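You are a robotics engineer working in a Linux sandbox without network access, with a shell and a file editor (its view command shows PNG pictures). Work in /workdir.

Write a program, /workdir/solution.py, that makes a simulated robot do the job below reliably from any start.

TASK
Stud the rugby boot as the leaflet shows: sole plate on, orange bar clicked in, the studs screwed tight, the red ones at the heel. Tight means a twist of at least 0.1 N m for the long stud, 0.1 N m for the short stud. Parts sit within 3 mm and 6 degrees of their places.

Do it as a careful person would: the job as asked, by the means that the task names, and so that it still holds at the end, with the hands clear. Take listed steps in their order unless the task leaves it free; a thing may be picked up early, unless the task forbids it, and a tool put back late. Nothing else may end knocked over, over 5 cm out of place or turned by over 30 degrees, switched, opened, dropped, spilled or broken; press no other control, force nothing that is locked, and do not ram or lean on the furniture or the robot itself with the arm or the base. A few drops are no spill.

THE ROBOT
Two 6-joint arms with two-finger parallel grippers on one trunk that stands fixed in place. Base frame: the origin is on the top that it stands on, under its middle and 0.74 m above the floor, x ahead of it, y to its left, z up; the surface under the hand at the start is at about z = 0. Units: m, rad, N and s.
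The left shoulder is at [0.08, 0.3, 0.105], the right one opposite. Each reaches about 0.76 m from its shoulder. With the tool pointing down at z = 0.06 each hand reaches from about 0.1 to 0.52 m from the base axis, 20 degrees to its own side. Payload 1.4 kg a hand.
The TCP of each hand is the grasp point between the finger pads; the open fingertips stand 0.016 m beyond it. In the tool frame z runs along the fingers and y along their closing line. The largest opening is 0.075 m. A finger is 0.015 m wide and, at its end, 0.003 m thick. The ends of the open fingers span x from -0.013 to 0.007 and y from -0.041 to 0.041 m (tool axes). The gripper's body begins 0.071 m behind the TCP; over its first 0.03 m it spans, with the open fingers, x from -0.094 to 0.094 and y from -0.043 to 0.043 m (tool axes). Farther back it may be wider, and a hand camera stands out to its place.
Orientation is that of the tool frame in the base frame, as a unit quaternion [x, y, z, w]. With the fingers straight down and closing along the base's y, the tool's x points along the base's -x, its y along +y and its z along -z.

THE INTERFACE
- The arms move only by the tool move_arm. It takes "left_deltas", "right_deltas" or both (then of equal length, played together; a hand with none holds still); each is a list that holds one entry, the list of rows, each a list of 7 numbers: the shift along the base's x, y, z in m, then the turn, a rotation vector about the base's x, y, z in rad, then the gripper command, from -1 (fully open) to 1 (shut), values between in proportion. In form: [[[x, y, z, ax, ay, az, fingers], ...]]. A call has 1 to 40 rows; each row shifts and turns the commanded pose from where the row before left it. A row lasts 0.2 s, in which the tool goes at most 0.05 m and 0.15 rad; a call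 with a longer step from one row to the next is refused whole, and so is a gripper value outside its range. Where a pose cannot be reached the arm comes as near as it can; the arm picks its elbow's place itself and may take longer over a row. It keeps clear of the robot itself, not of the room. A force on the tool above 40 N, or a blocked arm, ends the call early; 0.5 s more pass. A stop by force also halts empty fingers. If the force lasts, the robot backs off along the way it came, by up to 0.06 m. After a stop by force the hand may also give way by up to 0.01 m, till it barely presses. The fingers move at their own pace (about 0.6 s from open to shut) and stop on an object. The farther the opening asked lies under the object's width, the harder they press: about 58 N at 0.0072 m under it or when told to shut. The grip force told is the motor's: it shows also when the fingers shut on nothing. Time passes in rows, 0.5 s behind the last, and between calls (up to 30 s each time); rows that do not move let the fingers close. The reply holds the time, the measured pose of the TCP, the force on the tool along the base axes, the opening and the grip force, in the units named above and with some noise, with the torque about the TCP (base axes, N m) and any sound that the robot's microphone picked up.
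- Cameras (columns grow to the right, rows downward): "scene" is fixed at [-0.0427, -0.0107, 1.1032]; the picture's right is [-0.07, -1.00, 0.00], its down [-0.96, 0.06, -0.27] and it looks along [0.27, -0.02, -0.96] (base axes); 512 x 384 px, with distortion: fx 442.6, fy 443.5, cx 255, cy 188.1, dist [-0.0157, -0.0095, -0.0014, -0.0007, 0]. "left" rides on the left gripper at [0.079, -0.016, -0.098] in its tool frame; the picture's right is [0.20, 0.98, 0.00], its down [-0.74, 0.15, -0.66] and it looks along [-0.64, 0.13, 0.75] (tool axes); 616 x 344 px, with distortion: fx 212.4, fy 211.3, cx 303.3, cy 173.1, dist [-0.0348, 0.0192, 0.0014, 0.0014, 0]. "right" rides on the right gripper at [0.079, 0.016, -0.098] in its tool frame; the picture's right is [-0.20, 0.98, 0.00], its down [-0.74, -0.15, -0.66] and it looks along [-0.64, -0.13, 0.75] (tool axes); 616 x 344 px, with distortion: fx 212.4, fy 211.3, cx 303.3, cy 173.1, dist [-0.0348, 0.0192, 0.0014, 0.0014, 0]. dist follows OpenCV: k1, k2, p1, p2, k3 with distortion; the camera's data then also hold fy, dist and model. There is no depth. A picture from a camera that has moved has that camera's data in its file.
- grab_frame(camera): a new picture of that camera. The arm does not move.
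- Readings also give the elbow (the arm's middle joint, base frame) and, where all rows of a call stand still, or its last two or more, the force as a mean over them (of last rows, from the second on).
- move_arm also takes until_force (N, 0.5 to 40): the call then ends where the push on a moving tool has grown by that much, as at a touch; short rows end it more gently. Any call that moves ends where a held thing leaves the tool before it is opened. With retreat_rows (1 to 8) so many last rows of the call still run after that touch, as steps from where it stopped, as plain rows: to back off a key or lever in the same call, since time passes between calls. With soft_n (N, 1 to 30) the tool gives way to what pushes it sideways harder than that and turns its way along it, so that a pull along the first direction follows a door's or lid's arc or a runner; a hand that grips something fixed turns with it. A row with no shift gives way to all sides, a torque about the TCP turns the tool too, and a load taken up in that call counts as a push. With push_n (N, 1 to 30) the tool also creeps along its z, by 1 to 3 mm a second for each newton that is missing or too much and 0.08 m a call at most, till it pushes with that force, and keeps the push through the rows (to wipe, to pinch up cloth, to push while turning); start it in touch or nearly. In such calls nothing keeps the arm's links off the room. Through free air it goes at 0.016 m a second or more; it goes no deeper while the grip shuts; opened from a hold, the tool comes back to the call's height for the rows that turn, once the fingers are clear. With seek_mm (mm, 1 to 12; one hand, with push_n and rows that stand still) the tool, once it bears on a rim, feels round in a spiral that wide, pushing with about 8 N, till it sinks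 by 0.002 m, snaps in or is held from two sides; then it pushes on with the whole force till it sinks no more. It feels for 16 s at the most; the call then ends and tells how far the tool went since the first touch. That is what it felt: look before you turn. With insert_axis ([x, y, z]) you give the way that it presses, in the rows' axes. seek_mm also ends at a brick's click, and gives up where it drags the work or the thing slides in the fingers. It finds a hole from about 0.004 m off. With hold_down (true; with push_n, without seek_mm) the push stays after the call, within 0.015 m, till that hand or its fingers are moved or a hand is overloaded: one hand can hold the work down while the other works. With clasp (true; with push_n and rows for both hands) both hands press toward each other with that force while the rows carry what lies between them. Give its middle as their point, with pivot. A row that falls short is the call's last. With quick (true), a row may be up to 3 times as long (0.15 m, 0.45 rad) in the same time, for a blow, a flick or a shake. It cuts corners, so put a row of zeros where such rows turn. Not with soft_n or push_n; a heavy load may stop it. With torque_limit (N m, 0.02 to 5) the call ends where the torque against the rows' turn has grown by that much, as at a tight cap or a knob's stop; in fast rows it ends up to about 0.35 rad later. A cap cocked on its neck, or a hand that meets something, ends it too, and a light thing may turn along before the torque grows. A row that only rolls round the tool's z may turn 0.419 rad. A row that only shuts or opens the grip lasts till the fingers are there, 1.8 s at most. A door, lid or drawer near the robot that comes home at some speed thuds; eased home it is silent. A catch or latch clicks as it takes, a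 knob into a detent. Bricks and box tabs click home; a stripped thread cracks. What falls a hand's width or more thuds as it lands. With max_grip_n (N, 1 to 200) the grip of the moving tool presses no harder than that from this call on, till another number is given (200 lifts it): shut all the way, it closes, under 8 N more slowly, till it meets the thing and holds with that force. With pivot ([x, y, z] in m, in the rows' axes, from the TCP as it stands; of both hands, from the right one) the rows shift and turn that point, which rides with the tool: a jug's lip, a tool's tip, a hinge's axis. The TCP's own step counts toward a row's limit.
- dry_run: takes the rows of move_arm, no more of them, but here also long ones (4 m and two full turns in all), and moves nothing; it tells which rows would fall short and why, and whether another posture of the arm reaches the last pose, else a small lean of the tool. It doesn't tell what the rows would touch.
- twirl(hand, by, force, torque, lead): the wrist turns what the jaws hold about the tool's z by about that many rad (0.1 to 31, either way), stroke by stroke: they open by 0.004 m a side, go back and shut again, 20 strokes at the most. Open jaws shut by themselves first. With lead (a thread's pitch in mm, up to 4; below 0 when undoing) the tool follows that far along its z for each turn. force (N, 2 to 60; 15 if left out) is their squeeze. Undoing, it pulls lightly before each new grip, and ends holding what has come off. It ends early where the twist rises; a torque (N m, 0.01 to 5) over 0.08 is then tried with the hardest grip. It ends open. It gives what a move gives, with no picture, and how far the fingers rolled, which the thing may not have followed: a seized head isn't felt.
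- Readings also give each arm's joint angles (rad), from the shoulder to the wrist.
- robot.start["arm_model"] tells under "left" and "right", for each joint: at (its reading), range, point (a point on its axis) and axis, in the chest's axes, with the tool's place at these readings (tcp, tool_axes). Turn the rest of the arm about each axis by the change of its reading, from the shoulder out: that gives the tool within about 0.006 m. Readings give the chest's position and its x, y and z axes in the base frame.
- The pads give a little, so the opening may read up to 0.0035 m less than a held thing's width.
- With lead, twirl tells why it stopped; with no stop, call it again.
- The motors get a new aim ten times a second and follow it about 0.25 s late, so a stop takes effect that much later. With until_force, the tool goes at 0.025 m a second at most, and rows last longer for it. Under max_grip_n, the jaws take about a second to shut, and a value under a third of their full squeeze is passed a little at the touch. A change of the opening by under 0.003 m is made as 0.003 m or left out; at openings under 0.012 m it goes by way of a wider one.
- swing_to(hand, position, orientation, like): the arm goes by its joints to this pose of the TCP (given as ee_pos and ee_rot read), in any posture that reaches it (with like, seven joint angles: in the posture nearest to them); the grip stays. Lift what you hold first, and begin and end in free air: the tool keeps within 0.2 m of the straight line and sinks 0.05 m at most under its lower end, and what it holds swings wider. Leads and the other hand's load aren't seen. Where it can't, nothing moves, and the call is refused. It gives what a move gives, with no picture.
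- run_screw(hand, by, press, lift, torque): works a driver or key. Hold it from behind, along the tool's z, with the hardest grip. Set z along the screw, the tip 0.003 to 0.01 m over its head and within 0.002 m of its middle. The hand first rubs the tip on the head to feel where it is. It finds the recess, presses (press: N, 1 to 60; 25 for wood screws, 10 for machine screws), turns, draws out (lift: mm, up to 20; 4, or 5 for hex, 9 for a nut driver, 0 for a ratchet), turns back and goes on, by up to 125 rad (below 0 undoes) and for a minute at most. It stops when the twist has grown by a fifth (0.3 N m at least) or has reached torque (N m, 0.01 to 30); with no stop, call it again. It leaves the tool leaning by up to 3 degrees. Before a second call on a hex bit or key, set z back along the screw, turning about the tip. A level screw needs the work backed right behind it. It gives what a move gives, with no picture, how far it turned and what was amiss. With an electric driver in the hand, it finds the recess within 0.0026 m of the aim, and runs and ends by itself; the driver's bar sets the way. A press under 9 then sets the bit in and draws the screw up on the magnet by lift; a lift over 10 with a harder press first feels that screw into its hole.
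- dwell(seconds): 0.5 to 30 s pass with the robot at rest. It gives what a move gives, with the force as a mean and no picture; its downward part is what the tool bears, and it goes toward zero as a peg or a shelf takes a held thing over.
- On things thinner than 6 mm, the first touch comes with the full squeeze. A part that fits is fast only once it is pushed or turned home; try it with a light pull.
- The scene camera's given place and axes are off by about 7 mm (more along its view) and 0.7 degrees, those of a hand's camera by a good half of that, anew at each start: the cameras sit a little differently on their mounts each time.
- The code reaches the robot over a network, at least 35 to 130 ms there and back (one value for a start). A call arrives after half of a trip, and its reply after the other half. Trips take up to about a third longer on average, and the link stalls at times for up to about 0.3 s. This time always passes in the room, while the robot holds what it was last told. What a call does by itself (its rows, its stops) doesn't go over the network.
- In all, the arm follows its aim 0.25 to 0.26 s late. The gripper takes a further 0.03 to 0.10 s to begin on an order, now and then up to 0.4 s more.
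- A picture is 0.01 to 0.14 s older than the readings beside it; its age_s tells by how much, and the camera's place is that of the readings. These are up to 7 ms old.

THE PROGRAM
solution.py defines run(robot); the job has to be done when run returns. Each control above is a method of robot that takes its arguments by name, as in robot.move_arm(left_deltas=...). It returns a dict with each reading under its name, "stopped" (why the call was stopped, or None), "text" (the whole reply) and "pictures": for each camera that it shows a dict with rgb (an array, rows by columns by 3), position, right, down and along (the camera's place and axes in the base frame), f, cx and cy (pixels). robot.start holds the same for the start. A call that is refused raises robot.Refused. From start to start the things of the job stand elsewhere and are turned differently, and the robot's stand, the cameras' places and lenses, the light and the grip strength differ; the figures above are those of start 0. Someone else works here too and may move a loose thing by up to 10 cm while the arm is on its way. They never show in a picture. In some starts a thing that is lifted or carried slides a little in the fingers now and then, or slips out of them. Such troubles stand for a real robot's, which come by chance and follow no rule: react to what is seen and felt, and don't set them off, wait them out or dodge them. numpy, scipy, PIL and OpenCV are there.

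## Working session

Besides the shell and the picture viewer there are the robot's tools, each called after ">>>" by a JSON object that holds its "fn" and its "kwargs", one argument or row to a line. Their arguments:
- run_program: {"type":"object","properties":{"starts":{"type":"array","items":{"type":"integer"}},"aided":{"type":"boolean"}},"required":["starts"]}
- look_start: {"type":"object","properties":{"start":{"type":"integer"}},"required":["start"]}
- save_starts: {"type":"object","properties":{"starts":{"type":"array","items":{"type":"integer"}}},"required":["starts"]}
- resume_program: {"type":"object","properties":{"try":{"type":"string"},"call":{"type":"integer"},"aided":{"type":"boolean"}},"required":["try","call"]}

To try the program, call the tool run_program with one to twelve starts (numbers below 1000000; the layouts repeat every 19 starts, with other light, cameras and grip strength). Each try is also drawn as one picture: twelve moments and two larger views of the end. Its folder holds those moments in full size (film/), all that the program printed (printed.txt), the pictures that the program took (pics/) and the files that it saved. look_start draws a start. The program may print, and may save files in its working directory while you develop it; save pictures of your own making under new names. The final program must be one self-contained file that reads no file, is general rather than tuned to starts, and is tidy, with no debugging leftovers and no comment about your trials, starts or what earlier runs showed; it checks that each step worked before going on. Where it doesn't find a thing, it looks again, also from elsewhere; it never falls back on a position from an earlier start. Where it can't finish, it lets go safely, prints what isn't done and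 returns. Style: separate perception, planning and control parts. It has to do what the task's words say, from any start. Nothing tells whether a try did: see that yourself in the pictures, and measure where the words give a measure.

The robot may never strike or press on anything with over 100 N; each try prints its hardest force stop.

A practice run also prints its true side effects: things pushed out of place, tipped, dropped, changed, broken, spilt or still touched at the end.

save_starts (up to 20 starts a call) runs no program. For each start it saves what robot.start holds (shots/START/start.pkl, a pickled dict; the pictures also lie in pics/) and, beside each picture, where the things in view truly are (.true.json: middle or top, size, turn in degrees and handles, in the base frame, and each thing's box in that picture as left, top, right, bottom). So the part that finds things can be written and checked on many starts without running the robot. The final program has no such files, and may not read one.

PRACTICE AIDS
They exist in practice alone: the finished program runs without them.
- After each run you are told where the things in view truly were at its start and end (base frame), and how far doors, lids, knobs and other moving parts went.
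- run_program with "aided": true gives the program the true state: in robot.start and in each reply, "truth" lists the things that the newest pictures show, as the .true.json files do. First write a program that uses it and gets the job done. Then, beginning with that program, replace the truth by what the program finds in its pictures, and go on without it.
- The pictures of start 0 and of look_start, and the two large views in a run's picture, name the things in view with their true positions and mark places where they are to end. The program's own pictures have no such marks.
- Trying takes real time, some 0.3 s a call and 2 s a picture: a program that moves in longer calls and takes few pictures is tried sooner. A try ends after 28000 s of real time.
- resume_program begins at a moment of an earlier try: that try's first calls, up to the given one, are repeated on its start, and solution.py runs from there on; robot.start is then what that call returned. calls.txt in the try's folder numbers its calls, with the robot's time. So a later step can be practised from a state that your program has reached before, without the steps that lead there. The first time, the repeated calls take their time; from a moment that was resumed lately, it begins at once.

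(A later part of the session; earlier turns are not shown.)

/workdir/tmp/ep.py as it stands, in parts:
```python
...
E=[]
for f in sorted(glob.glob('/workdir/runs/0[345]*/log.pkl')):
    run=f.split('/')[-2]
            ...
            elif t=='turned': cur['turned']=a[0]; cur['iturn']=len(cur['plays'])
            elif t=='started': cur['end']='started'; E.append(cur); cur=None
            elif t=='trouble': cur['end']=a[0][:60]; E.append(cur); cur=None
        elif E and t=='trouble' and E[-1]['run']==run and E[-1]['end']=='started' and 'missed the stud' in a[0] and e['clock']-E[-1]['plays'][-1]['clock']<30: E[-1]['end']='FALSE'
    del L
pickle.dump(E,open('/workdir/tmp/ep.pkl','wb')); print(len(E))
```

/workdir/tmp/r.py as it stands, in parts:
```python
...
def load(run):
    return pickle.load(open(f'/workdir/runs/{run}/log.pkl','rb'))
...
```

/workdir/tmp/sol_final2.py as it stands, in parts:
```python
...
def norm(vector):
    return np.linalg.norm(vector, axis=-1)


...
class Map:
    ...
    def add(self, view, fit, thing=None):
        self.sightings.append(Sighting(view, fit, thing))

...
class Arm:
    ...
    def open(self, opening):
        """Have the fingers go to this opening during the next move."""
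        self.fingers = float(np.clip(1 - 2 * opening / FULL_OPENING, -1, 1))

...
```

>>> {"fn": "run_program", "kwargs": {
  "starts": [224,226,229,231,223,214,218,220,221,227,230,232],
  "aided": true
}}

```text
start 224: the program ran to its end; ended at 4986 s after 1650 calls; force stops 0; side effects: none; picture: runs/061_start224/film.png
truly, at the start (base frame, m): sole plate middle [0.464, 0.459, 0.015], turned -4.0 degrees; torsion bar middle [0.221, 0.155, 0.007], turned 23.0 degrees; long stud middle [0.438, -0.046, 0.009], turned -55.0 degrees; long stud middle [0.186, -0.234, 0.009], turned -147.0 degrees; short stud middle [0.352, -0.077, 0.009], turned 123.0 degrees; short stud middle [0.3, -0.104, 0.009], turned 105.0 degrees; short stud middle [0.327, -0.212, 0.02], turned -74.0 degrees; short stud middle [0.341, -0.262, 0.02], turned -74.0 degrees; stud holder middle [0.301, -0.22, 0.008], turned -74.0 degrees; sole plate rest middle [0.464, 0.463, 0.006], turned -4.0 degrees; leaflet middle [0.718, 0.034, 0.133], turned -86.0 degrees
truly, at the end (base frame, m): sole plate middle [0.367, 0.1, 0.14], turned -90.0 degrees; torsion bar middle [0.369, 0.137, 0.145], turned 91.0 degrees; long stud middle [0.349, 0.205, 0.15], turned -168.0 degrees; long stud middle [0.392, 0.205, 0.15], turned 164.0 degrees; short stud middle [0.397, 0.063, 0.148], turned -112.0 degrees; short stud middle [0.388, 0.003, 0.148], turned -93.0 degrees; short stud middle [0.337, 0.063, 0.148], turned 36.0 degrees; stud holder middle [0.301, -0.219, 0.008], turned -74.0 degrees; sole plate rest middle [0.464, 0.463, 0.006], turned -4.0 degrees
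Stopped: no grey stud is in sight. Not done: screw a grey stud tight in hole 6

start 226: the program ran to its end; ended at 4664 s after 1578 calls; force stops 0; side effects: none; picture: runs/061_start226/film.png
truly, at the start (base frame, m): sole plate middle [0.264, 0.414, 0.015], turned 14.0 degrees; torsion bar middle [0.076, 0.125, 0.007], turned -89.0 degrees; long stud middle [0.405, -0.099, 0.009], turned 89.0 degrees; long stud middle [0.13, -0.255, 0.009], turned -43.0 degrees; short stud middle [0.209, -0.097, 0.009], turned 50.0 degrees; short stud middle [0.309, -0.136, 0.009], turned -7.0 degrees; short stud middle [0.303, -0.272, 0.02], turned -90.0 degrees; short stud middle [0.303, -0.324, 0.02], turned -90.0 degrees; stud holder middle [0.275, -0.272, 0.008], turned -90.0 degrees; sole plate rest middle [0.263, 0.417, 0.006], turned 14.0 degrees; leaflet middle [0.604, 0.053, 0.133], turned -83.0 degrees
truly, at the end (base frame, m): sole plate middle [0.317, 0.05, 0.14], turned -90.0 degrees; torsion bar middle [0.319, 0.087, 0.145], turned -89.0 degrees; long stud middle [0.299, 0.155, 0.15], turned -156.0 degrees; long stud middle [0.342, 0.155, 0.15], turned -98.0 degrees; short stud middle [0.347, 0.013, 0.148], turned 179.0 degrees; short stud middle [0.303, -0.044, 0.155], turned -20.0 degrees; short stud middle [0.338, -0.047, 0.148], turned -44.0 degrees; short stud middle [0.287, 0.013, 0.148], turned -33.0 degrees; sole plate rest middle [0.263, 0.417, 0.006], turned 14.0 degrees; stud holder middle [0.274, -0.271, 0.008], turned -90.0 degrees
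Stopped: no grey stud is in sight. Not done: screw a grey stud tight in hole 6

start 229: the program ran to its end; ended at 5043 s after 1675 calls; force stops 0; side effects: none; picture: runs/061_start229/film.png
truly, at the start (base frame, m): sole plate middle [0.278, 0.266, 0.015], turned -19.0 degrees; torsion bar middle [0.206, 0.14, 0.007], turned 169.0 degrees; long stud middle [0.354, -0.204, 0.022], turned -77.0 degrees; long stud middle [0.179, -0.407, 0.009], turned -18.0 degrees; short stud middle [0.114, -0.123, 0.009], turned 41.0 degrees; short stud middle [0.199, -0.309, 0.009], turned 114.0 degrees; short stud middle [0.365, -0.255, 0.02], turned -77.0 degrees; short stud middle [0.397, -0.384, 0.009], turned -26.0 degrees; stud holder middle [0.339, -0.261, 0.008], turned -77.0 degrees; sole plate rest middle [0.279, 0.269, 0.006], turned -19.0 degrees; leaflet middle [0.631, 0.027, 0.133], turned -78.0 degrees
truly, at the end (base frame, m): sole plate middle [0.367, 0.0, 0.14], turned -90.0 degrees; torsion bar middle [0.369, 0.037, 0.145], turned 91.0 degrees; long stud middle [0.349, 0.105, 0.15], turned -83.0 degrees; long stud middle [0.392, 0.105, 0.15], turned -140.0 degrees; short stud middle [0.355, -0.089, 0.155], turned -150.0 degrees; short stud middle [0.337, -0.037, 0.148], turned -153.0 degrees; short stud middle [0.397, -0.037, 0.148], turned -103.0 degrees; short stud middle [0.388, -0.097, 0.148], turned -46.0 degrees; stud holder middle [0.339, -0.262, 0.008], turned -77.0 degrees; sole plate rest middle [0.279, 0.269, 0.006], turned -19.0 degrees
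Stopped: no grey stud is in sight. Not done: screw a grey stud tight in hole 6

start 231: the program ran to its end; ended at 4789 s after 1682 calls; force stops 0; side effects: none; picture: runs/061_start231/film.png
truly, at the start (base frame, m): sole plate middle [0.325, 0.363, 0.015], turned -4.0 degrees; torsion bar middle [0.275, 0.244, 0.007], turned 114.0 degrees; long stud middle [0.41, -0.227, 0.022], turned -98.0 degrees; long stud middle [0.223, -0.198, 0.009], turned 78.0 degrees; short stud middle [0.117, 0.033, 0.009], turned -153.0 degrees; short stud middle [0.224, -0.136, 0.009], turned -124.0 degrees; short stud middle [0.402, -0.279, 0.02], turned -98.0 degrees; short stud middle [0.394, -0.33, 0.02], turned -98.0 degrees; stud holder middle [0.375, -0.275, 0.008], turned -98.0 degrees; sole plate rest middle [0.325, 0.366, 0.006], turned -4.0 degrees; leaflet middle [0.674, 0.044, 0.133], turned -93.0 degrees
truly, at the end (base frame, m): sole plate middle [0.366, 0.05, 0.14], turned -90.0 degrees; torsion bar middle [0.369, 0.087, 0.145], turned 90.0 degrees; long stud middle [0.391, 0.155, 0.15], turned -39.0 degrees; long stud middle [0.348, 0.155, 0.15], turned 78.0 degrees; short stud middle [0.506, -0.042, 0.009], turned -175.0 degrees; short stud middle [0.337, 0.013, 0.148], turned 84.0 degrees; short stud middle [0.397, 0.013, 0.148], turned 28.0 degrees; short stud middle [0.388, -0.047, 0.148], turned -34.0 degrees; sole plate rest middle [0.325, 0.366, 0.006], turned -4.0 degrees; stud holder middle [0.373, -0.276, 0.008], turned -99.0 degrees
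Stopped: the stud's thread does not catch. Not done: screw a grey stud tight in hole 6

start 223: the program ran to its end; ended at 3638 s after 1249 calls; force stops 0; side effects: none; picture: runs/061_start223/film.png
truly, at the start (base frame, m): sole plate middle [0.408, 0.268, 0.015], turned 23.0 degrees; torsion bar middle [0.15, 0.08, 0.007], turned -60.0 degrees; long stud middle [0.463, -0.284, 0.009], turned -174.0 degrees; long stud middle [0.289, -0.428, 0.022], turned -81.0 degrees; short stud middle [0.238, -0.238, 0.009], turned -180.0 degrees; short stud middle [0.281, -0.376, 0.02], turned -81.0 degrees; short stud middle [0.399, -0.355, 0.009], turned 7.0 degrees; short stud middle [0.506, -0.363, 0.009], turned -31.0 degrees; sole plate rest middle [0.407, 0.271, 0.006], turned 23.0 degrees; stud holder middle [0.307, -0.373, 0.008], turned -81.0 degrees; leaflet middle [0.666, -0.163, 0.133], turned -88.0 degrees
truly, at the end (base frame, m): sole plate middle [0.366, -0.1, 0.14], turned -90.0 degrees; torsion bar middle [0.369, -0.063, 0.145], turned -90.0 degrees; long stud middle [0.391, 0.005, 0.15], turned -147.0 degrees; long stud middle [0.348, 0.005, 0.15], turned 31.0 degrees; short stud middle [0.337, -0.137, 0.148], turned -66.0 degrees; short stud middle [0.376, -0.189, 0.155], turned 110.0 degrees; short stud middle [0.397, -0.137, 0.148], turned -165.0 degrees; stud holder middle [0.306, -0.373, 0.008], turned -81.0 degrees; sole plate rest middle [0.407, 0.272, 0.006], turned 23.0 degrees
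Stopped: no grey stud is in sight. Not done: screw a grey stud tight in hole 5; screw a grey stud tight in hole 6

start 214: the program ran to its end; ended at 6042 s after 2157 calls; force stops 0; side effects: none; picture: runs/061_start214/film.png
truly, at the start (base frame, m): sole plate middle [0.411, 0.406, 0.015], turned -26.0 degrees; torsion bar middle [0.279, 0.244, 0.007], turned -178.0 degrees; long stud middle [0.343, -0.141, 0.009], turned 94.0 degrees; long stud middle [0.13, -0.232, 0.009], turned 115.0 degrees; short stud middle [0.206, -0.162, 0.02], turned -116.0 degrees; short stud middle [0.183, -0.208, 0.02], turned -116.0 degrees; short stud middle [0.394, -0.296, 0.009], turned 180.0 degrees; short stud middle [0.439, -0.31, 0.009], turned 39.0 degrees; sole plate rest middle [0.413, 0.41, 0.006], turned -26.0 degrees; stud holder middle [0.207, -0.22, 0.008], turned -116.0 degrees; leaflet middle [0.555, -0.02, 0.133], turned -101.0 degrees
truly, at the end (base frame, m): sole plate middle [0.316, 0.05, 0.14], turned -90.0 degrees; torsion bar middle [0.319, 0.087, 0.145], turned -90.0 degrees; long stud middle [0.299, 0.155, 0.15], turned 83.0 degrees; long stud middle [0.342, 0.155, 0.15], turned -9.0 degrees; short stud middle [0.347, 0.013, 0.148], turned -132.0 degrees; short stud middle [0.287, 0.013, 0.148], turned -30.0 degrees; short stud middle [0.338, -0.047, 0.148], turned 98.0 degrees; short stud middle [0.299, -0.038, 0.155], turned 42.0 degrees; sole plate rest middle [0.413, 0.409, 0.006], turned -26.0 degrees; stud holder middle [0.208, -0.219, 0.008], turned -116.0 degrees
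Stopped: no grey stud is in sight. Not done: screw a grey stud tight in hole 6

start 218: the program ran to its end; ended at 4381 s after 1506 calls; force stops 0; side effects: none; picture: runs/061_start218/film.png
truly, at the start (base frame, m): sole plate middle [0.291, 0.404, 0.015], turned -7.0 degrees; torsion bar middle [0.319, 0.226, 0.007], turned 96.0 degrees; long stud middle [0.541, -0.187, 0.009], turned -54.0 degrees; long stud middle [0.205, -0.254, 0.009], turned 99.0 degrees; short stud middle [0.227, -0.069, 0.009], turned -124.0 degrees; short stud middle [0.293, -0.23, 0.02], turned -90.0 degrees; short stud middle [0.347, -0.23, 0.02], turned -90.0 degrees; short stud middle [0.452, -0.301, 0.009], turned 2.0 degrees; stud holder middle [0.32, -0.23, 0.008], turned -90.0 degrees; sole plate rest middle [0.291, 0.407, 0.006], turned -7.0 degrees; leaflet middle [0.728, 0.129, 0.133], turned -92.0 degrees
truly, at the end (base frame, m): sole plate middle [0.366, 0.05, 0.14], turned -90.0 degrees; torsion bar middle [0.369, 0.087, 0.145], turned 90.0 degrees; long stud middle [0.349, 0.155, 0.15], turned 58.0 degrees; long stud middle [0.392, 0.155, 0.15], turned 130.0 degrees; short stud middle [0.346, -0.038, 0.155], turned 30.0 degrees; short stud middle [0.388, -0.047, 0.148], turned 177.0 degrees; short stud middle [0.337, 0.013, 0.148], turned -49.0 degrees; short stud middle [0.397, 0.013, 0.148], turned -149.0 degrees; sole plate rest middle [0.291, 0.407, 0.006], turned -7.0 degrees; stud holder middle [0.319, -0.23, 0.008], turned -90.0 degrees
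Stopped: no grey stud is in sight. Not done: screw a grey stud tight in hole 6

start 220: the program ran to its end; ended at 4333 s after 1554 calls; force stops 0; side effects: none; picture: runs/061_start220/film.png
truly, at the start (base frame, m): sole plate middle [0.256, 0.443, 0.015], turned -21.0 degrees; torsion bar middle [0.294, 0.235, 0.007], turned -121.0 degrees; long stud middle [0.42, -0.092, 0.009], turned 114.0 degrees; long stud middle [0.364, -0.164, 0.009], turned 84.0 degrees; short stud middle [0.233, -0.088, 0.02], turned -124.0 degrees; short stud middle [0.204, -0.131, 0.02], turned -124.0 degrees; short stud middle [0.537, -0.064, 0.009], turned -59.0 degrees; short stud middle [0.473, -0.236, 0.009], turned 115.0 degrees; sole plate rest middle [0.257, 0.446, 0.006], turned -21.0 degrees; stud holder middle [0.226, -0.146, 0.008], turned -124.0 degrees; leaflet middle [0.708, -0.008, 0.133], turned -82.0 degrees
truly, at the end (base frame, m): sole plate middle [0.367, 0.1, 0.14], turned -90.0 degrees; torsion bar middle [0.369, 0.137, 0.145], turned -90.0 degrees; long stud middle [0.349, 0.205, 0.15], turned 49.0 degrees; long stud middle [0.392, 0.205, 0.15], turned 91.0 degrees; short stud middle [0.337, 0.063, 0.148], turned 178.0 degrees; short stud middle [0.388, 0.003, 0.148], turned 170.0 degrees; short stud middle [0.353, 0.019, 0.155], turned -30.0 degrees; short stud middle [0.397, 0.063, 0.148], turned -150.0 degrees; sole plate rest middle [0.257, 0.446, 0.006], turned -21.0 degrees; stud holder middle [0.226, -0.146, 0.008], turned -124.0 degrees
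Stopped: no grey stud is in sight. Not done: screw a grey stud tight in hole 6

start 221: the program ran to its end; ended at 5267 s after 1885 calls; force stops 0; side effects: none; picture: runs/061_start221/film.png
truly, at the start (base frame, m): sole plate middle [0.278, 0.281, 0.015], turned -20.0 degrees; torsion bar middle [0.291, 0.002, 0.007], turned 143.0 degrees; long stud middle [0.467, -0.267, 0.009], turned -88.0 degrees; long stud middle [0.306, -0.369, 0.009], turned 95.0 degrees; short stud middle [0.215, -0.154, 0.02], turned -73.0 degrees; short stud middle [0.363, -0.25, 0.009], turned 166.0 degrees; short stud middle [0.41, -0.28, 0.009], turned 134.0 degrees; short stud middle [0.465, -0.311, 0.009], turned 135.0 degrees; sole plate rest middle [0.279, 0.284, 0.006], turned -20.0 degrees; stud holder middle [0.256, -0.196, 0.008], turned -73.0 degrees; leaflet middle [0.656, -0.077, 0.133], turned -98.0 degrees
truly, at the end (base frame, m): sole plate middle [0.367, 0.0, 0.14], turned -90.0 degrees; torsion bar middle [0.369, 0.037, 0.145], turned -89.0 degrees; long stud middle [0.349, 0.105, 0.15], turned -122.0 degrees; long stud middle [0.392, 0.105, 0.15], turned 176.0 degrees; short stud middle [0.337, -0.037, 0.148], turned -34.0 degrees; short stud middle [0.397, -0.037, 0.148], turned -109.0 degrees; short stud middle [0.388, -0.097, 0.148], turned 124.0 degrees; short stud middle [0.351, -0.089, 0.155], turned 149.0 degrees; sole plate rest middle [0.279, 0.284, 0.006], turned -20.0 degrees; stud holder middle [0.256, -0.196, 0.008], turned -73.0 degrees
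Stopped: no grey stud is in sight. Not done: screw a grey stud tight in hole 6

start 227: the program ran to its end; ended at 4727 s after 1656 calls; force stops 0; side effects: none; picture: runs/061_start227/film.png
truly, at the start (base frame, m): sole plate middle [0.409, 0.369, 0.015], turned 5.0 degrees; torsion bar middle [0.33, 0.194, 0.007], turned -168.0 degrees; long stud middle [0.473, -0.185, 0.009], turned 47.0 degrees; long stud middle [0.339, -0.424, 0.009], turned 53.0 degrees; short stud middle [0.293, -0.228, 0.02], turned -90.0 degrees; short stud middle [0.089, -0.13, 0.009], turned -49.0 degrees; short stud middle [0.448, -0.316, 0.009], turned 58.0 degrees; short stud middle [0.44, -0.256, 0.009], turned -156.0 degrees; sole plate rest middle [0.409, 0.372, 0.006], turned 5.0 degrees; stud holder middle [0.32, -0.28, 0.008], turned -90.0 degrees; leaflet middle [0.644, -0.059, 0.133], turned -101.0 degrees
truly, at the end (base frame, m): sole plate middle [0.366, 0.0, 0.14], turned -90.0 degrees; torsion bar middle [0.369, 0.037, 0.145], turned -91.0 degrees; long stud middle [0.391, 0.105, 0.15], turned -158.0 degrees; long stud middle [0.348, 0.105, 0.15], turned 177.0 degrees; short stud middle [0.337, -0.037, 0.148], turned 32.0 degrees; short stud middle [0.397, -0.037, 0.148], turned -156.0 degrees; short stud middle [0.388, -0.097, 0.148], turned -79.0 degrees; short stud middle [0.338, -0.097, 0.148], turned 43.0 degrees; stud holder middle [0.319, -0.281, 0.008], turned -89.0 degrees; sole plate rest middle [0.409, 0.372, 0.006], turned 5.0 degrees
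The boot is studded.

start 230: the program ran to its end; ended at 5098 s after 1726 calls; force stops 0; side effects: none; picture: runs/061_start230/film.png
truly, at the start (base frame, m): sole plate middle [0.735, -0.157, 0.015], turned -112.0 degrees; torsion bar middle [0.491, 0.121, 0.007], turned -107.0 degrees; long stud middle [0.287, -0.16, 0.009], turned 162.0 degrees; long stud middle [0.071, 0.113, 0.009], turned 52.0 degrees; short stud middle [0.265, 0.177, 0.009], turned 69.0 degrees; short stud middle [0.197, 0.115, 0.02], turned -153.0 degrees; short stud middle [0.225, -0.153, 0.009], turned -15.0 degrees; leaflet middle [0.383, -0.396, 0.133], turned -179.0 degrees; stud holder middle [0.209, 0.091, 0.008], turned -153.0 degrees; sole plate rest middle [0.738, -0.158, 0.006], turned -112.0 degrees
truly, at the end (base frame, m): sole plate middle [0.4, -0.067, 0.14], turned 180.0 degrees; torsion bar middle [0.437, -0.069, 0.145], turned 0.0 degrees; long stud middle [0.505, -0.092, 0.15], turned -98.0 degrees; long stud middle [0.505, -0.049, 0.15], turned 160.0 degrees; short stud middle [0.363, -0.097, 0.148], turned 65.0 degrees; short stud middle [0.363, -0.037, 0.148], turned -98.0 degrees; short stud middle [0.303, -0.088, 0.148], turned -155.0 degrees; short stud middle [0.306, -0.056, 0.155], turned -60.0 degrees; leaflet middle [0.383, -0.396, 0.133], turned -179.0 degrees
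Stopped: no grey stud is in sight. Not done: screw a grey stud tight in hole 6

start 232: the program ran to its end; ended at 5909 s after 2000 calls; force stops 0; side effects: none; picture: runs/061_start232/film.png
truly, at the start (base frame, m): sole plate middle [0.294, 0.353, 0.015], turned 16.0 degrees; torsion bar middle [0.201, 0.112, 0.007], turned 24.0 degrees; long stud middle [0.347, -0.228, 0.022], turned -90.0 degrees; long stud middle [0.41, -0.414, 0.009], turned 54.0 degrees; short stud middle [0.25, -0.149, 0.009], turned 37.0 degrees; short stud middle [0.14, -0.212, 0.009], turned 21.0 degrees; short stud middle [0.456, -0.229, 0.009], turned 16.0 degrees; short stud middle [0.459, -0.348, 0.009], turned -174.0 degrees; stud holder middle [0.32, -0.28, 0.008], turned -90.0 degrees; sole plate rest middle [0.293, 0.357, 0.006], turned 16.0 degrees; leaflet middle [0.619, -0.067, 0.133], turned -82.0 degrees
truly, at the end (base frame, m): sole plate middle [0.366, 0.0, 0.14], turned -90.0 degrees; torsion bar middle [0.369, 0.037, 0.145], turned -89.0 degrees; long stud middle [0.349, 0.105, 0.15], turned -35.0 degrees; long stud middle [0.392, 0.105, 0.15], turned -126.0 degrees; short stud middle [0.338, -0.097, 0.148], turned 127.0 degrees; short stud middle [0.337, -0.037, 0.148], turned -152.0 degrees; short stud middle [0.397, -0.037, 0.148], turned -158.0 degrees; short stud middle [0.388, -0.097, 0.148], turned 34.0 degrees; sole plate rest middle [0.293, 0.357, 0.006], turned 16.0 degrees; stud holder middle [0.319, -0.28, 0.008], turned -90.0 degrees
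The boot is studded.
```

```bash
cd /workdir && cp tmp/sol_final2.py solution.py && cat > tmp/tr.py <<'E'
import pickle,sys,glob,numpy as np
# timeline of stud events with the true loose studs
for f in sorted(glob.glob(f'/workdir/runs/{sys.argv[1]}*/log.pkl')):
    L=pickle.load(open(f,'rb')); out=[]; on=False
    for k,e in L:
        if k!='note': continue
        t,a=e['tag'],e['a']
        if t=='bar done': on=True
        if not on: continue
        s=None
        if t=='trouble': s='!'+{'(dr':'DROP','no ':'unseen','the':a[0][4:22]}.get(a[0][:3],a[0][:22])
        elif t=='stray': s=f"s{a[0]['score']:.0f}"
        elif t=='overview': s='ov'
        elif t=='not there': s='nt'+('^' if a[1][2]>0.1 else '')
        elif t=='plan':
            p=a[0]; ts=[x for x in e['truth'] if x['name']==p['kind']+' stud']
            x=min(ts,key=lambda x:np.linalg.norm(np.array(x['centre'])-p['middle'])) if ts else None
            if p['middle'][2]>0.1: s=f"P^(t{np.degrees(np.arccos(min(1,p['T'][2,2]))):.0f}/{x and x['tilt']} z{x and x['centre'][2]} e{x and 1e3*np.linalg.norm(np.array(x['centre'])-p['middle']):.0f})"+('' if a[1] else 'none')
            else: s='P'+('' if a[1] else 'none')
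        elif t=='started': s='OK|'
        elif t=='in hand': s='h'
        if s: out.append(s)
    s=' '.join(out)
    import re
    s=re.sub(r'((?:(?:s\d+|ov|nt\^?) )+!unseen ?){3,}',lambda m:' '.join(m.group(0).split('!unseen')[:1])+'!unseen x'+str(m.group(0).count('unseen'))+' ',s)
    print(f.split('/')[-2][4:],s,'\n')
E
python tmp/tr.py 061
```

```text
start214 P P h !DROP s18 s19 s14 P !arm does not reach P !it slipped from the fi ov P P P P h h h !stud's thread does P h h OK| ov ov s14 s41 P^(t100/100 z0.151 e4) P h !DROP s17 s25 s13 ov ov s17 s26 P^(t0/0 z0.157 e3) h OK| P P h !DROP s16 s12 s12 P h h OK| P P h !DROP s28 P^(t90/90 z0.151 e1) !fingers missed the P h h OK| ov P P h !DROP s24 nt^ s17 s17 ov ov s17 P^(t90/90 z0.151 e2) P P h OK| ov ov nt s22 P^(t105/106 z0.152 e2) ov ov s20 P^(t105/106 z0.152 e2) ov ov s19 P^(t105/106 z0.152 e2) ov ov s26 P^(t105/106 z0.152 e2) P h !DROP s14 s12 s14 ov ov s22 P^(t105/0 z0.148 e39) !fingers missed the ov ov s14 s10 s13 !unseen x5 ov nt ov s21 P^(t90/0 z0.148 e57) !fingers missed the ov ov s21 P^(t105/0 z0.148 e53) ov ov s14 s12 s11 !unseen ov ov s22 P^(t105/0 z0.148 e27) ov ov s14 s19 nt^ s21 nt^ !unseen 

start218 P h !DROP s18 s20 s13 P P h !it slipped from the fi s15 s12 s13 ov P h OK| P P h OK| P P h !DROP s17 s13 s18 P h h !grey stud does not P P h h OK| P h OK| P h OK| ov !arm does not reach ov P P h !DROP s15 s17 s11 ov ov s15 s11 s13 !unseen x4 ov ov s20 P^(t90/0 z0.148 e25) ov ov s16 nt^ s10 s13 !unseen x4  

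start220 P P h !DROP s19 s18 s12 P P h h h !stud's thread does P h h OK| ov P P h OK| P P h !DROP s13 s13 s18 P h h OK| P h OK| P h OK| ov ov s16 s13 s12 !unseen ov ov s25 P^(t105/106 z0.152 e3) P h !DROP s14 s15 s15 ov ov s19 nt^ s14 s14 !unseen x8  

start221 P h OK| P P h OK| nt P P P h !DROP s14 s14 s10 P P h h h !stud's thread does P h h OK| P h OK| ov P P h !DROP s22 s15 s18 ov ov s24 P^(t90/90 z0.151 e3) P h OK| ov ov s28 P^(t90/90 z0.151 e2) P h !DROP s18 s13 s20 ov ov s14 s11 s14 !unseen ov ov s15 s13 s15 !unseen ov ov s20 P^(t112/0 z0.148 e55) P^(t105/0 z0.148 e54) P^(t105/0 z0.148 e64) ov ov s14 s13 s14 !unseen ov ov s25 nt^ s13 s13 !unseen ov ov s24 P^(t90/0 z0.148 e57) ov ov s14 s14 s15 !unseen ov ov s23 P^(t112/0 z0.148 e57) P^(t112/0 z0.148 e54) P^(t49/0 z0.148 e55) ov ov s14 s12 s15 !unseen ov ov s14 s12 s14 !unseen ov ov s21 P^(t90/0 z0.148 e57) ov ov s14 s12 s16 !unseen ov ov s23 nt^ s14 s15 !unseen 

start223 P P h OK| P h OK| P P h !DROP s16 s10 s17 P h OK| !fingers missed the !fingers missed the P P h h OK| P h OK| ov ov s37 P^(t105/106 z0.152 e4) P h !DROP s18 s10 s12 ov ov s15 s9 s13 !unseen x9  

start224 P h !DROP s22 s32 nt^ s14 P P h OK| ov ov s16 s48 P^(t100/100 z0.151 e5) P h !DROP s17 s19 s13 ov ov s15 s27 P^(t0/0 z0.157 e5) ov ov s16 s15 s12 !unseen ov ov s17 s26 P^(t100/100 z0.151 e4) P h OK| P P h !DROP s15 s17 s11 P P h !it slipped from the fi s25 P^(t105/106 z0.152 e6) P h OK| P h OK| P h OK| ov ov s15 s16 nt^ s14 !unseen x10  

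start226 P P h !DROP s14 s18 s14 P !arm does not reach nt P !arm does not reach P !arm does not reach P P h OK| ov ov s12 s46 P^(t100/100 z0.151 e9) P h !DROP s17 s34 P^(t0/0 z0.157 e6) h OK| P P h !DROP s14 s11 s12 P P P h h h OK| P h OK| P h OK| ov ov s29 P^(t90/90 z0.151 e7) P h !DROP s16 s13 s13 ov ov s15 s13 s13 !unseen ov ov s13 s12 s14 !unseen ov ov s16 P^(t105/0 z0.148 e27) ov ov s15 s12 s13 !unseen x3 ov !arm does not reach ov ov s15 s11 s12 !unseen x3  

start227 P P h OK| P h !DROP s19 s25 s14 ov !arm does not reach ov ov s14 s50 P^(t100/100 z0.151 e7) P h OK| P P h !DROP s14 s15 s13 P P h OK| P P h !DROP s26 P^(t105/106 z0.152 e4) !fingers missed the P h OK| ov ov s41 P^(t90/90 z0.151 e3) P h !DROP s26 P^(t105/106 z0.152 e7) P h OK| ov ov s24 P^(t105/106 z0.152 e3) P h !DROP s14 s13 s15 ov ov s14 s10 s12 !unseen x3 ov ov s25 P^(t90/0 z0.148 e49) P^(t112/0 z0.148 e46) !fingers missed the ov ov s16 P^(t90/0 z0.148 e51) ov ov s14 s16 s19 nt^ !unseen ov ov s23 P^(t90/0 z0.148 e49) P^(t105/0 z0.148 e49) P^(t90/0 z0.148 e49) P^(t105/0 z0.148 e47) P^(t90/0 z0.148 e48) P^(t105/0 z0.148 e46) !fingers missed the ov ov s13 s13 s15 !unseen ov ov s17 P^(t1/0 z0.155 e5) h OK| 

start229 P h OK| P h OK| P h OK| P h !DROP s14 s13 s11 P h OK| !fingers missed the !fingers missed the P P h OK| ov nt ov nt s19 P^(t105/106 z0.152 e6) P h !DROP s14 s14 s29 P^(t105/106 z0.152 e7) P h OK| !fingers missed the !fingers missed the ov ov nt s42 P^(t106/107 z0.152 e7) P h OK| ov ov nt s29 P^(t90/90 z0.151 e4) P h !DROP s15 s20 s14 ov ov nt s13 s20 nt^ s25 nt^ !unseen x6 ov ov nt s26 P^(t112/0 z0.148 e44) ov nt ov s20 nt^ s15 s12 !unseen ov ov nt s18 nt^ s19 nt^ s25 nt^ !unseen ov ov nt s23 P^(t112/0 z0.148 e44) P^(t105/0 z0.148 e42) P^(t105/0 z0.148 e37) ov ov s20 nt^ s13 s21 nt^ !unseen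 

start230 P P h OK| P P h OK| P P h !DROP s18 s14 s16 P h OK| P h OK| P P nt ov P P h !DROP s17 s13 s18 ov ov s19 nt^ s14 s22 P^(t105/106 z0.152 e3) P h h OK| ov ov s22 P^(t105/106 z0.152 e4) P h !DROP s16 s14 s16 ov ov s15 s15 s17 nt^ !unseen x3 ov ov s17 P^(t105/0 z0.155 e27) ov ov s15 s15 s16 nt^ !unseen x3 ov ov s18 P^(t90/0 z0.148 e28) ov ov s20 P^(t90/0 z0.148 e28) ov ov s14 s15 s16 !unseen ov ov s14 s15 s15 !unseen ov ov s19 P^(t105/0 z0.155 e27) P^(t90/0 z0.155 e21) ov ov s15 s15 s16 !unseen 

start231 P P h !DROP s13 s27 s13 P P h OK| ov ov s16 s46 P^(t100/100 z0.151 e5) P h !DROP s16 s26 s14 ov ov s16 s23 P^(t0/0 z0.157 e8) h OK| P P h !DROP s13 s13 s12 P h OK| P P h !DROP s15 s14 s35 P^(t106/106 z0.152 e7) P h OK| P h OK| ov ov s31 P^(t105/106 z0.152 e5) ov ov s30 P^(t105/106 z0.152 e6) P h !DROP s14 s13 s12 ov ov s13 s16 nt^ s13 !unseen ov ov s13 s16 nt^ s14 !unseen ov !arm does not reach ov ov s14 s16 nt^ s13 !unseen ov ov s12 s17 nt^ s13 !unseen ov ov s18 P^(t90/0 z0.155 e20) !fingers missed the ov ov s14 s10 s15 !unseen ov ov s17 nt^ s10 s17 nt^ !unseen ov ov s26 P^(t105/106 z0.152 e5) P h h h !stud's thread does 

start232 P h OK| P h OK| P P h !DROP s19 s26 nt^ s10 P P h OK| P P h !DROP s15 s13 s10 P nt ov P h OK| ov ov s15 s11 s17 P^(t105/106 z0.152 e3) ov ov s17 P^(t90/90 z0.151 e24) ov ov s21 nt^ s13 s24 P^(t105/106 z0.152 e4) P P h !DROP s15 s11 s14 ov ov nt s22 nt^ s11 s16 nt^ !unseen ov ov !arm does not reach ov ov s16 s11 s12 !unseen x3 ov ov s22 P^(t90/90 z0.151 e3) P h h h OK| ov ov s21 P^(t105/106 z0.152 e7) P h !DROP s17 s15 s18 ov ov s19 nt^ s15 s13 !unseen ov ov s23 P^(t49/0 z0.148 e57) P^(t49/0 z0.148 e51) ov ov nt s13 s10 s13 !unseen ov ov s25 P^(t49/0 z0.148 e37) P^(t105/0 z0.148 e35) ov ov s14 s11 s16 nt^ !unseen ov ov nt s16 s16 nt^ s13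 !unseen ov ov s25 P^(t105/106 z0.152 e5) P h OK| 
```

```bash
cd /workdir && sed -i "s#'/workdir/runs/0\[345\]\*/log.pkl'#f'/workdir/runs/{sys.argv[1]}*/log.pkl'#; s#'/workdir/tmp/ep.pkl'#f'/workdir/tmp/ep{sys.argv[2]}.pkl'#; s#elif t=='started': cur#elif t=='pulled': cur['pulled']=a\n            elif t=='started': cur#; s#e\['clock'\]-E\[-1\]\['plays'\]\[-1\]\['clock'\]<30#e['clock']-E[-1]['plays'][-1]['clock']<40#" tmp/ep.py && python tmp/ep.py 061 61 && cat > tmp/ep6.py <<'E'
import pickle,numpy as np,collections,sys
E=pickle.load(open(f'tmp/ep{sys.argv[1]}.pkl','rb'))
def lean(h): return np.degrees(np.arctan2(-h[0,2],-h[2,2]))
def ap(T,p): return T[:3,:3]@p+T[:3,3]
C=collections.defaultdict(collections.Counter); H=collections.defaultdict(list); prev=None
for e in E:
    e['first']=not(prev and prev['end']=='again' and prev['run']==e['run']); prev=e
    if e['end'].startswith('(dr'): continue
    e['src']='end' if abs(e['part']['T'][2,2])>0.8 else 'lying'
    k=(e['src'],'corner' if e['opening']>0.0172 else 'flat',e['first']); C[k][e['end'][:20]]+=1
    if e['held'] is not None: H[k].append(np.r_[ap(e['held'],np.array([0,0,.004]))*1e3,len(e['taps'])])
for k,v in sorted(C.items()): print(k,dict(v),np.mean(H[k],0).round(1),np.std(H[k],0).round(1))
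for name,sel in (('caught',lambda e:e['end']=='started'),('false',lambda e:e['end']=='FALSE'),('free',lambda e:e['end'] not in('started','FALSE'))):
    v=sorted((round(e['pulled'][0]*1e3,1),round(e['pulled'][1]*1e3,1)) for e in E if 'pulled' in e and sel(e)); print(name,len(v),' '.join('%.1f@%.1f'%x for x in (v[-12:] if name=='caught' else v)))
for e in E:
    if e['end']=='FALSE' or 'slipped' in e['end']:
        h=e['held']; print(e['run'],int(e['clock']),e['kind'],e['src'],e['end'],'op %.1f'%(e['opening']*1e3),'lean %.0f/%.0f'%(lean(e['held0']),lean(h)),'hex',(ap(e['held0'],np.array([0,0,.004]))*1e3).round(1),(ap(h,np.array([0,0,.004]))*1e3).round(1),'turned',e['turned'],e.get('pulled'))
        print('   taps',' '.join(str((a[2]*1e3).round(1)) for a,n in e['taps']))
        print('   ',' '.join('%s:%.1f/%.0f%s'%(p['tag'][:4],p['opening']*1e3,np.linalg.norm(p['force']),'!'+p['text'][:80] if p['stopped'] else '') for p in e['plays'][-9:]))
E
python tmp/ep6.py 61
```

```text
137
('end', 'flat', False) {'started': 2} [ 0.3 -0.3 14.3  2. ] [0.5 0.  0.  0. ]
('end', 'flat', True) {'started': 23, 'again': 2} [ 2.   0.2 13.2  3.9] [1.4 0.3 0.7 3.3]
('lying', 'corner', False) {'again': 5, "the stud's thread do": 3, 'started': 7, 'the grey stud does n': 1} [ 2.1  0.  11.2  6.8] [2.  0.1 0.6 4.2]
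('lying', 'corner', True) {'again': 14, 'started': 27, 'it slipped from the ': 2, 'FALSE': 3} [ 2.5 -0.  11.   3.1] [1.  0.1 0.8 2.5]
('lying', 'flat', False) {'started': 2, 'again': 1, "the stud's thread do": 1} [ 4.2  0.2 12.7  6.5] [1.8 0.7 1.  1.5]
caught 61 1.5@3.9 1.5@4.5 1.9@2.0 1.9@2.2 1.9@3.1 2.1@2.0 2.1@2.6 2.1@3.1 2.3@2.0 2.3@2.0 3.1@2.0 5.3@2.0
false 3 1.5@2.0 2.8@2.6 3.6@2.7
free 22 6.5@2.7 6.6@2.0 8.0@2.0 8.1@2.5 9.0@2.1 9.3@2.2 9.7@2.3 10.0@2.5 11.8@2.4 12.1@2.4 12.2@2.5 12.3@2.5 13.0@2.6 13.7@2.1 14.2@4.2 15.0@2.3 15.1@2.0 16.0@2.4 16.2@2.0 17.0@2.0 17.7@2.0 18.6@2.0
061_start218 351 long lying it slipped from the fingers op 18.2 lean 70/70 hex [ 0.8  0.  10. ] [ 0.5 -0.   9.4] turned None None
   taps [ 0.9  2.7 -1.5] [ 0.1  0.1 -2. ]
    in h:18.2/4 tap:18.2/4 tap:18.2/3 tap:18.2/2 tap:18.2/6 tap:18.2/6 tap:18.2/4 tap:18.2/3 tap:0.0/1!heard: thud stopped in row 4 (left hand): the held thing left the tool; the comm
061_start223 1160 short lying FALSE op 18.2 lean 75/78 hex [3.6 0.  8.4] [3.2 0.1 8.2] turned [-0.00146563  0.00545828 -0.00896359] [np.float64(0.0028265095162260667), np.float64(0.002571597397893077)]
   taps [ 7.1 12.1 10.5] [-1.3 -3.5  5.6]
    tap:18.2/4 tap:18.2/2 tap:18.2/2 tap:18.2/3 tap:18.2/5 turn:18.2/4 turn:18.2/2 pull:32.2/2 pull:32.2/5
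061_start224 2107 short lying it slipped from the fingers op 18.3 lean 59/62 hex [ 2.1  0.  11.4] [ 3.4  0.  12. ] turned None None
   taps [ 1.2  2.1 -1.8] [-0.   0.1 -2.7]
    in h:18.4/6 tap:18.3/5 tap:18.3/3 tap:18.3/4 tap:18.4/7 tap:18.3/4 tap:18.3/1 tap:18.3/5 tap:0.0/1!heard: thud stopped in row 3 (left hand): the held thing left the tool; the comm
061_start229 1493 short lying FALSE op 18.4 lean 59/60 hex [ 0.6  0.  10.3] [ 2.8  0.  11.8] turned [-0.00415323 -0.00067604 -0.00765347] [np.float64(0.0035583380985646784), np.float64(0.0027253798471365597)]
   taps [12.4 21.2 12.8] [-2.  -2.4  6.9]
    tap:18.4/3 tap:18.4/4 tap:18.4/3 tap:18.4/3 tap:18.4/7 turn:18.4/4 turn:18.4/2 pull:32.2/3 pull:32.2/8
061_start229 2252 short lying FALSE op 18.4 lean 75/76 hex [ 3.   0.  10.4] [ 2.5  0.  10.2] turned [-0.00508156 -0.00011503 -0.01133952] [np.float64(0.0015072127071185382), np.float64(0.002)]
   taps [10.5  8.8 14.7] [-7.4 -2.7 10.9]
    tap:18.4/4 tap:18.4/4 tap:18.4/6 tap:18.4/4 tap:18.4/5 turn:18.4/4 turn:18.4/2 pull:32.2/2 pull:32.2/4
```

```bash
cd /workdir && cat > tmp/sv.py <<'E'
# collect the views used for the on-plate search, with the truth
import pickle,glob,numpy as np
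D=[]
for f in sorted(glob.glob('/workdir/runs/061*/log.pkl')):
    L=pickle.load(open(f,'rb')); last=None; start=L[0][1]
    for i,(k,e) in enumerate(L):
        if k=='view' and e['hand']: last=e
        if k=='note' and e['tag']=='stray':
            D.append(dict(run=f.split('/')[-2],clock=e['clock'],view=last,best=e['a'][0],x=e['a'][1],things=e['things'],truth=last['truth'],start={a:start[a] for a in('arm_model','chest position')}))
    tr=[e['truth'] for k,e in L if k=='view'][-40:]
    print(f.split('/')[-2],{(t['name'][0],*t['centre']) for T in tr for t in T if t['name'].endswith('stud') and not 0.147<t['centre'][2]<0.1505})
pickle.dump(D,open('/workdir/tmp/sv.pkl','wb')); print(len(D))
E
python tmp/sv.py && python - <<'E'
import pickle,cv2,numpy as np
D=pickle.load(open('/workdir/tmp/sv.pkl','rb'))
def loose(d): return [t for t in d['truth'] if t['name']=='short stud' and t['centre'][2]>0.1505]
sel=[d for d in D if loose(d) and d['x']==80]
print(len(sel))
rng=np.random.default_rng(1); ims=[]; seen=set()
for d in sel:
    key=(d['run'],tuple(loose(d)[0]['centre']))
    if key in seen: continue
    seen.add(key)
    im=cv2.imdecode(d['view']['pic']['rgb'],1)[:200,190:430][...,::-1]; im=cv2.resize(im,None,fx=1.3,fy=1.3,interpolation=cv2.INTER_CUBIC)
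    cv2.putText(im,f"{d['run'][-3:]} t{loose(d)[0]['tilt']} s{d['best']['score']:.0f}",(2,255),0,0.5,(0,255,255),1); ims.append(im)
ims=ims[:20]; ims+=[0*ims[0]]*(-len(ims)%5)
cv2.imwrite('/workdir/tmp/a.png',np.vstack([np.hstack(ims[i:i+5]) for i in range(0,len(ims),5)]))
E
```

```text
061_start214 {('s', 0.299, -0.038, 0.155)}
061_start218 {('s', 0.346, -0.038, 0.155)}
061_start220 {('s', 0.353, 0.019, 0.155)}
061_start221 {('s', 0.351, -0.089, 0.155)}
061_start223 {('s', 0.376, -0.189, 0.155), ('s', 0.442, -0.185, 0.009)}
061_start224 {('s', 0.428, 0.057, 0.009)}
061_start226 {('s', 0.303, -0.044, 0.155)}
061_start227 {('s', 0.337, -0.099, 0.183), ('s', 0.338, -0.097, 0.153), ('s', 0.334, -0.097, 0.202), ('s', 0.351, -0.09, 0.155)}
061_start229 {('s', 0.355, -0.089, 0.155)}
061_start230 {('s', 0.306, -0.056, 0.155)}
061_start231 {('s', 0.338, -0.045, 0.174), ('s', 0.343, -0.044, 0.201), ('s', 0.343, -0.042, 0.201), ('s', 0.339, -0.047, 0.199), ('s', 0.367, -0.04, 0.152), ('s', 0.506, -0.042, 0.009), ('s', 0.344, -0.042, 0.182), ('s', 0.342, -0.044, 0.18), ('s', 0.501, -0.047, 0.009)}
061_start232 {('s', 0.338, -0.097, 0.153), ('s', 0.335, -0.095, 0.206), ('s', 0.226, -0.089, 0.009), ('s', 0.359, -0.063, 0.152), ('s', 0.337, -0.096, 0.179)}
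496
170
```

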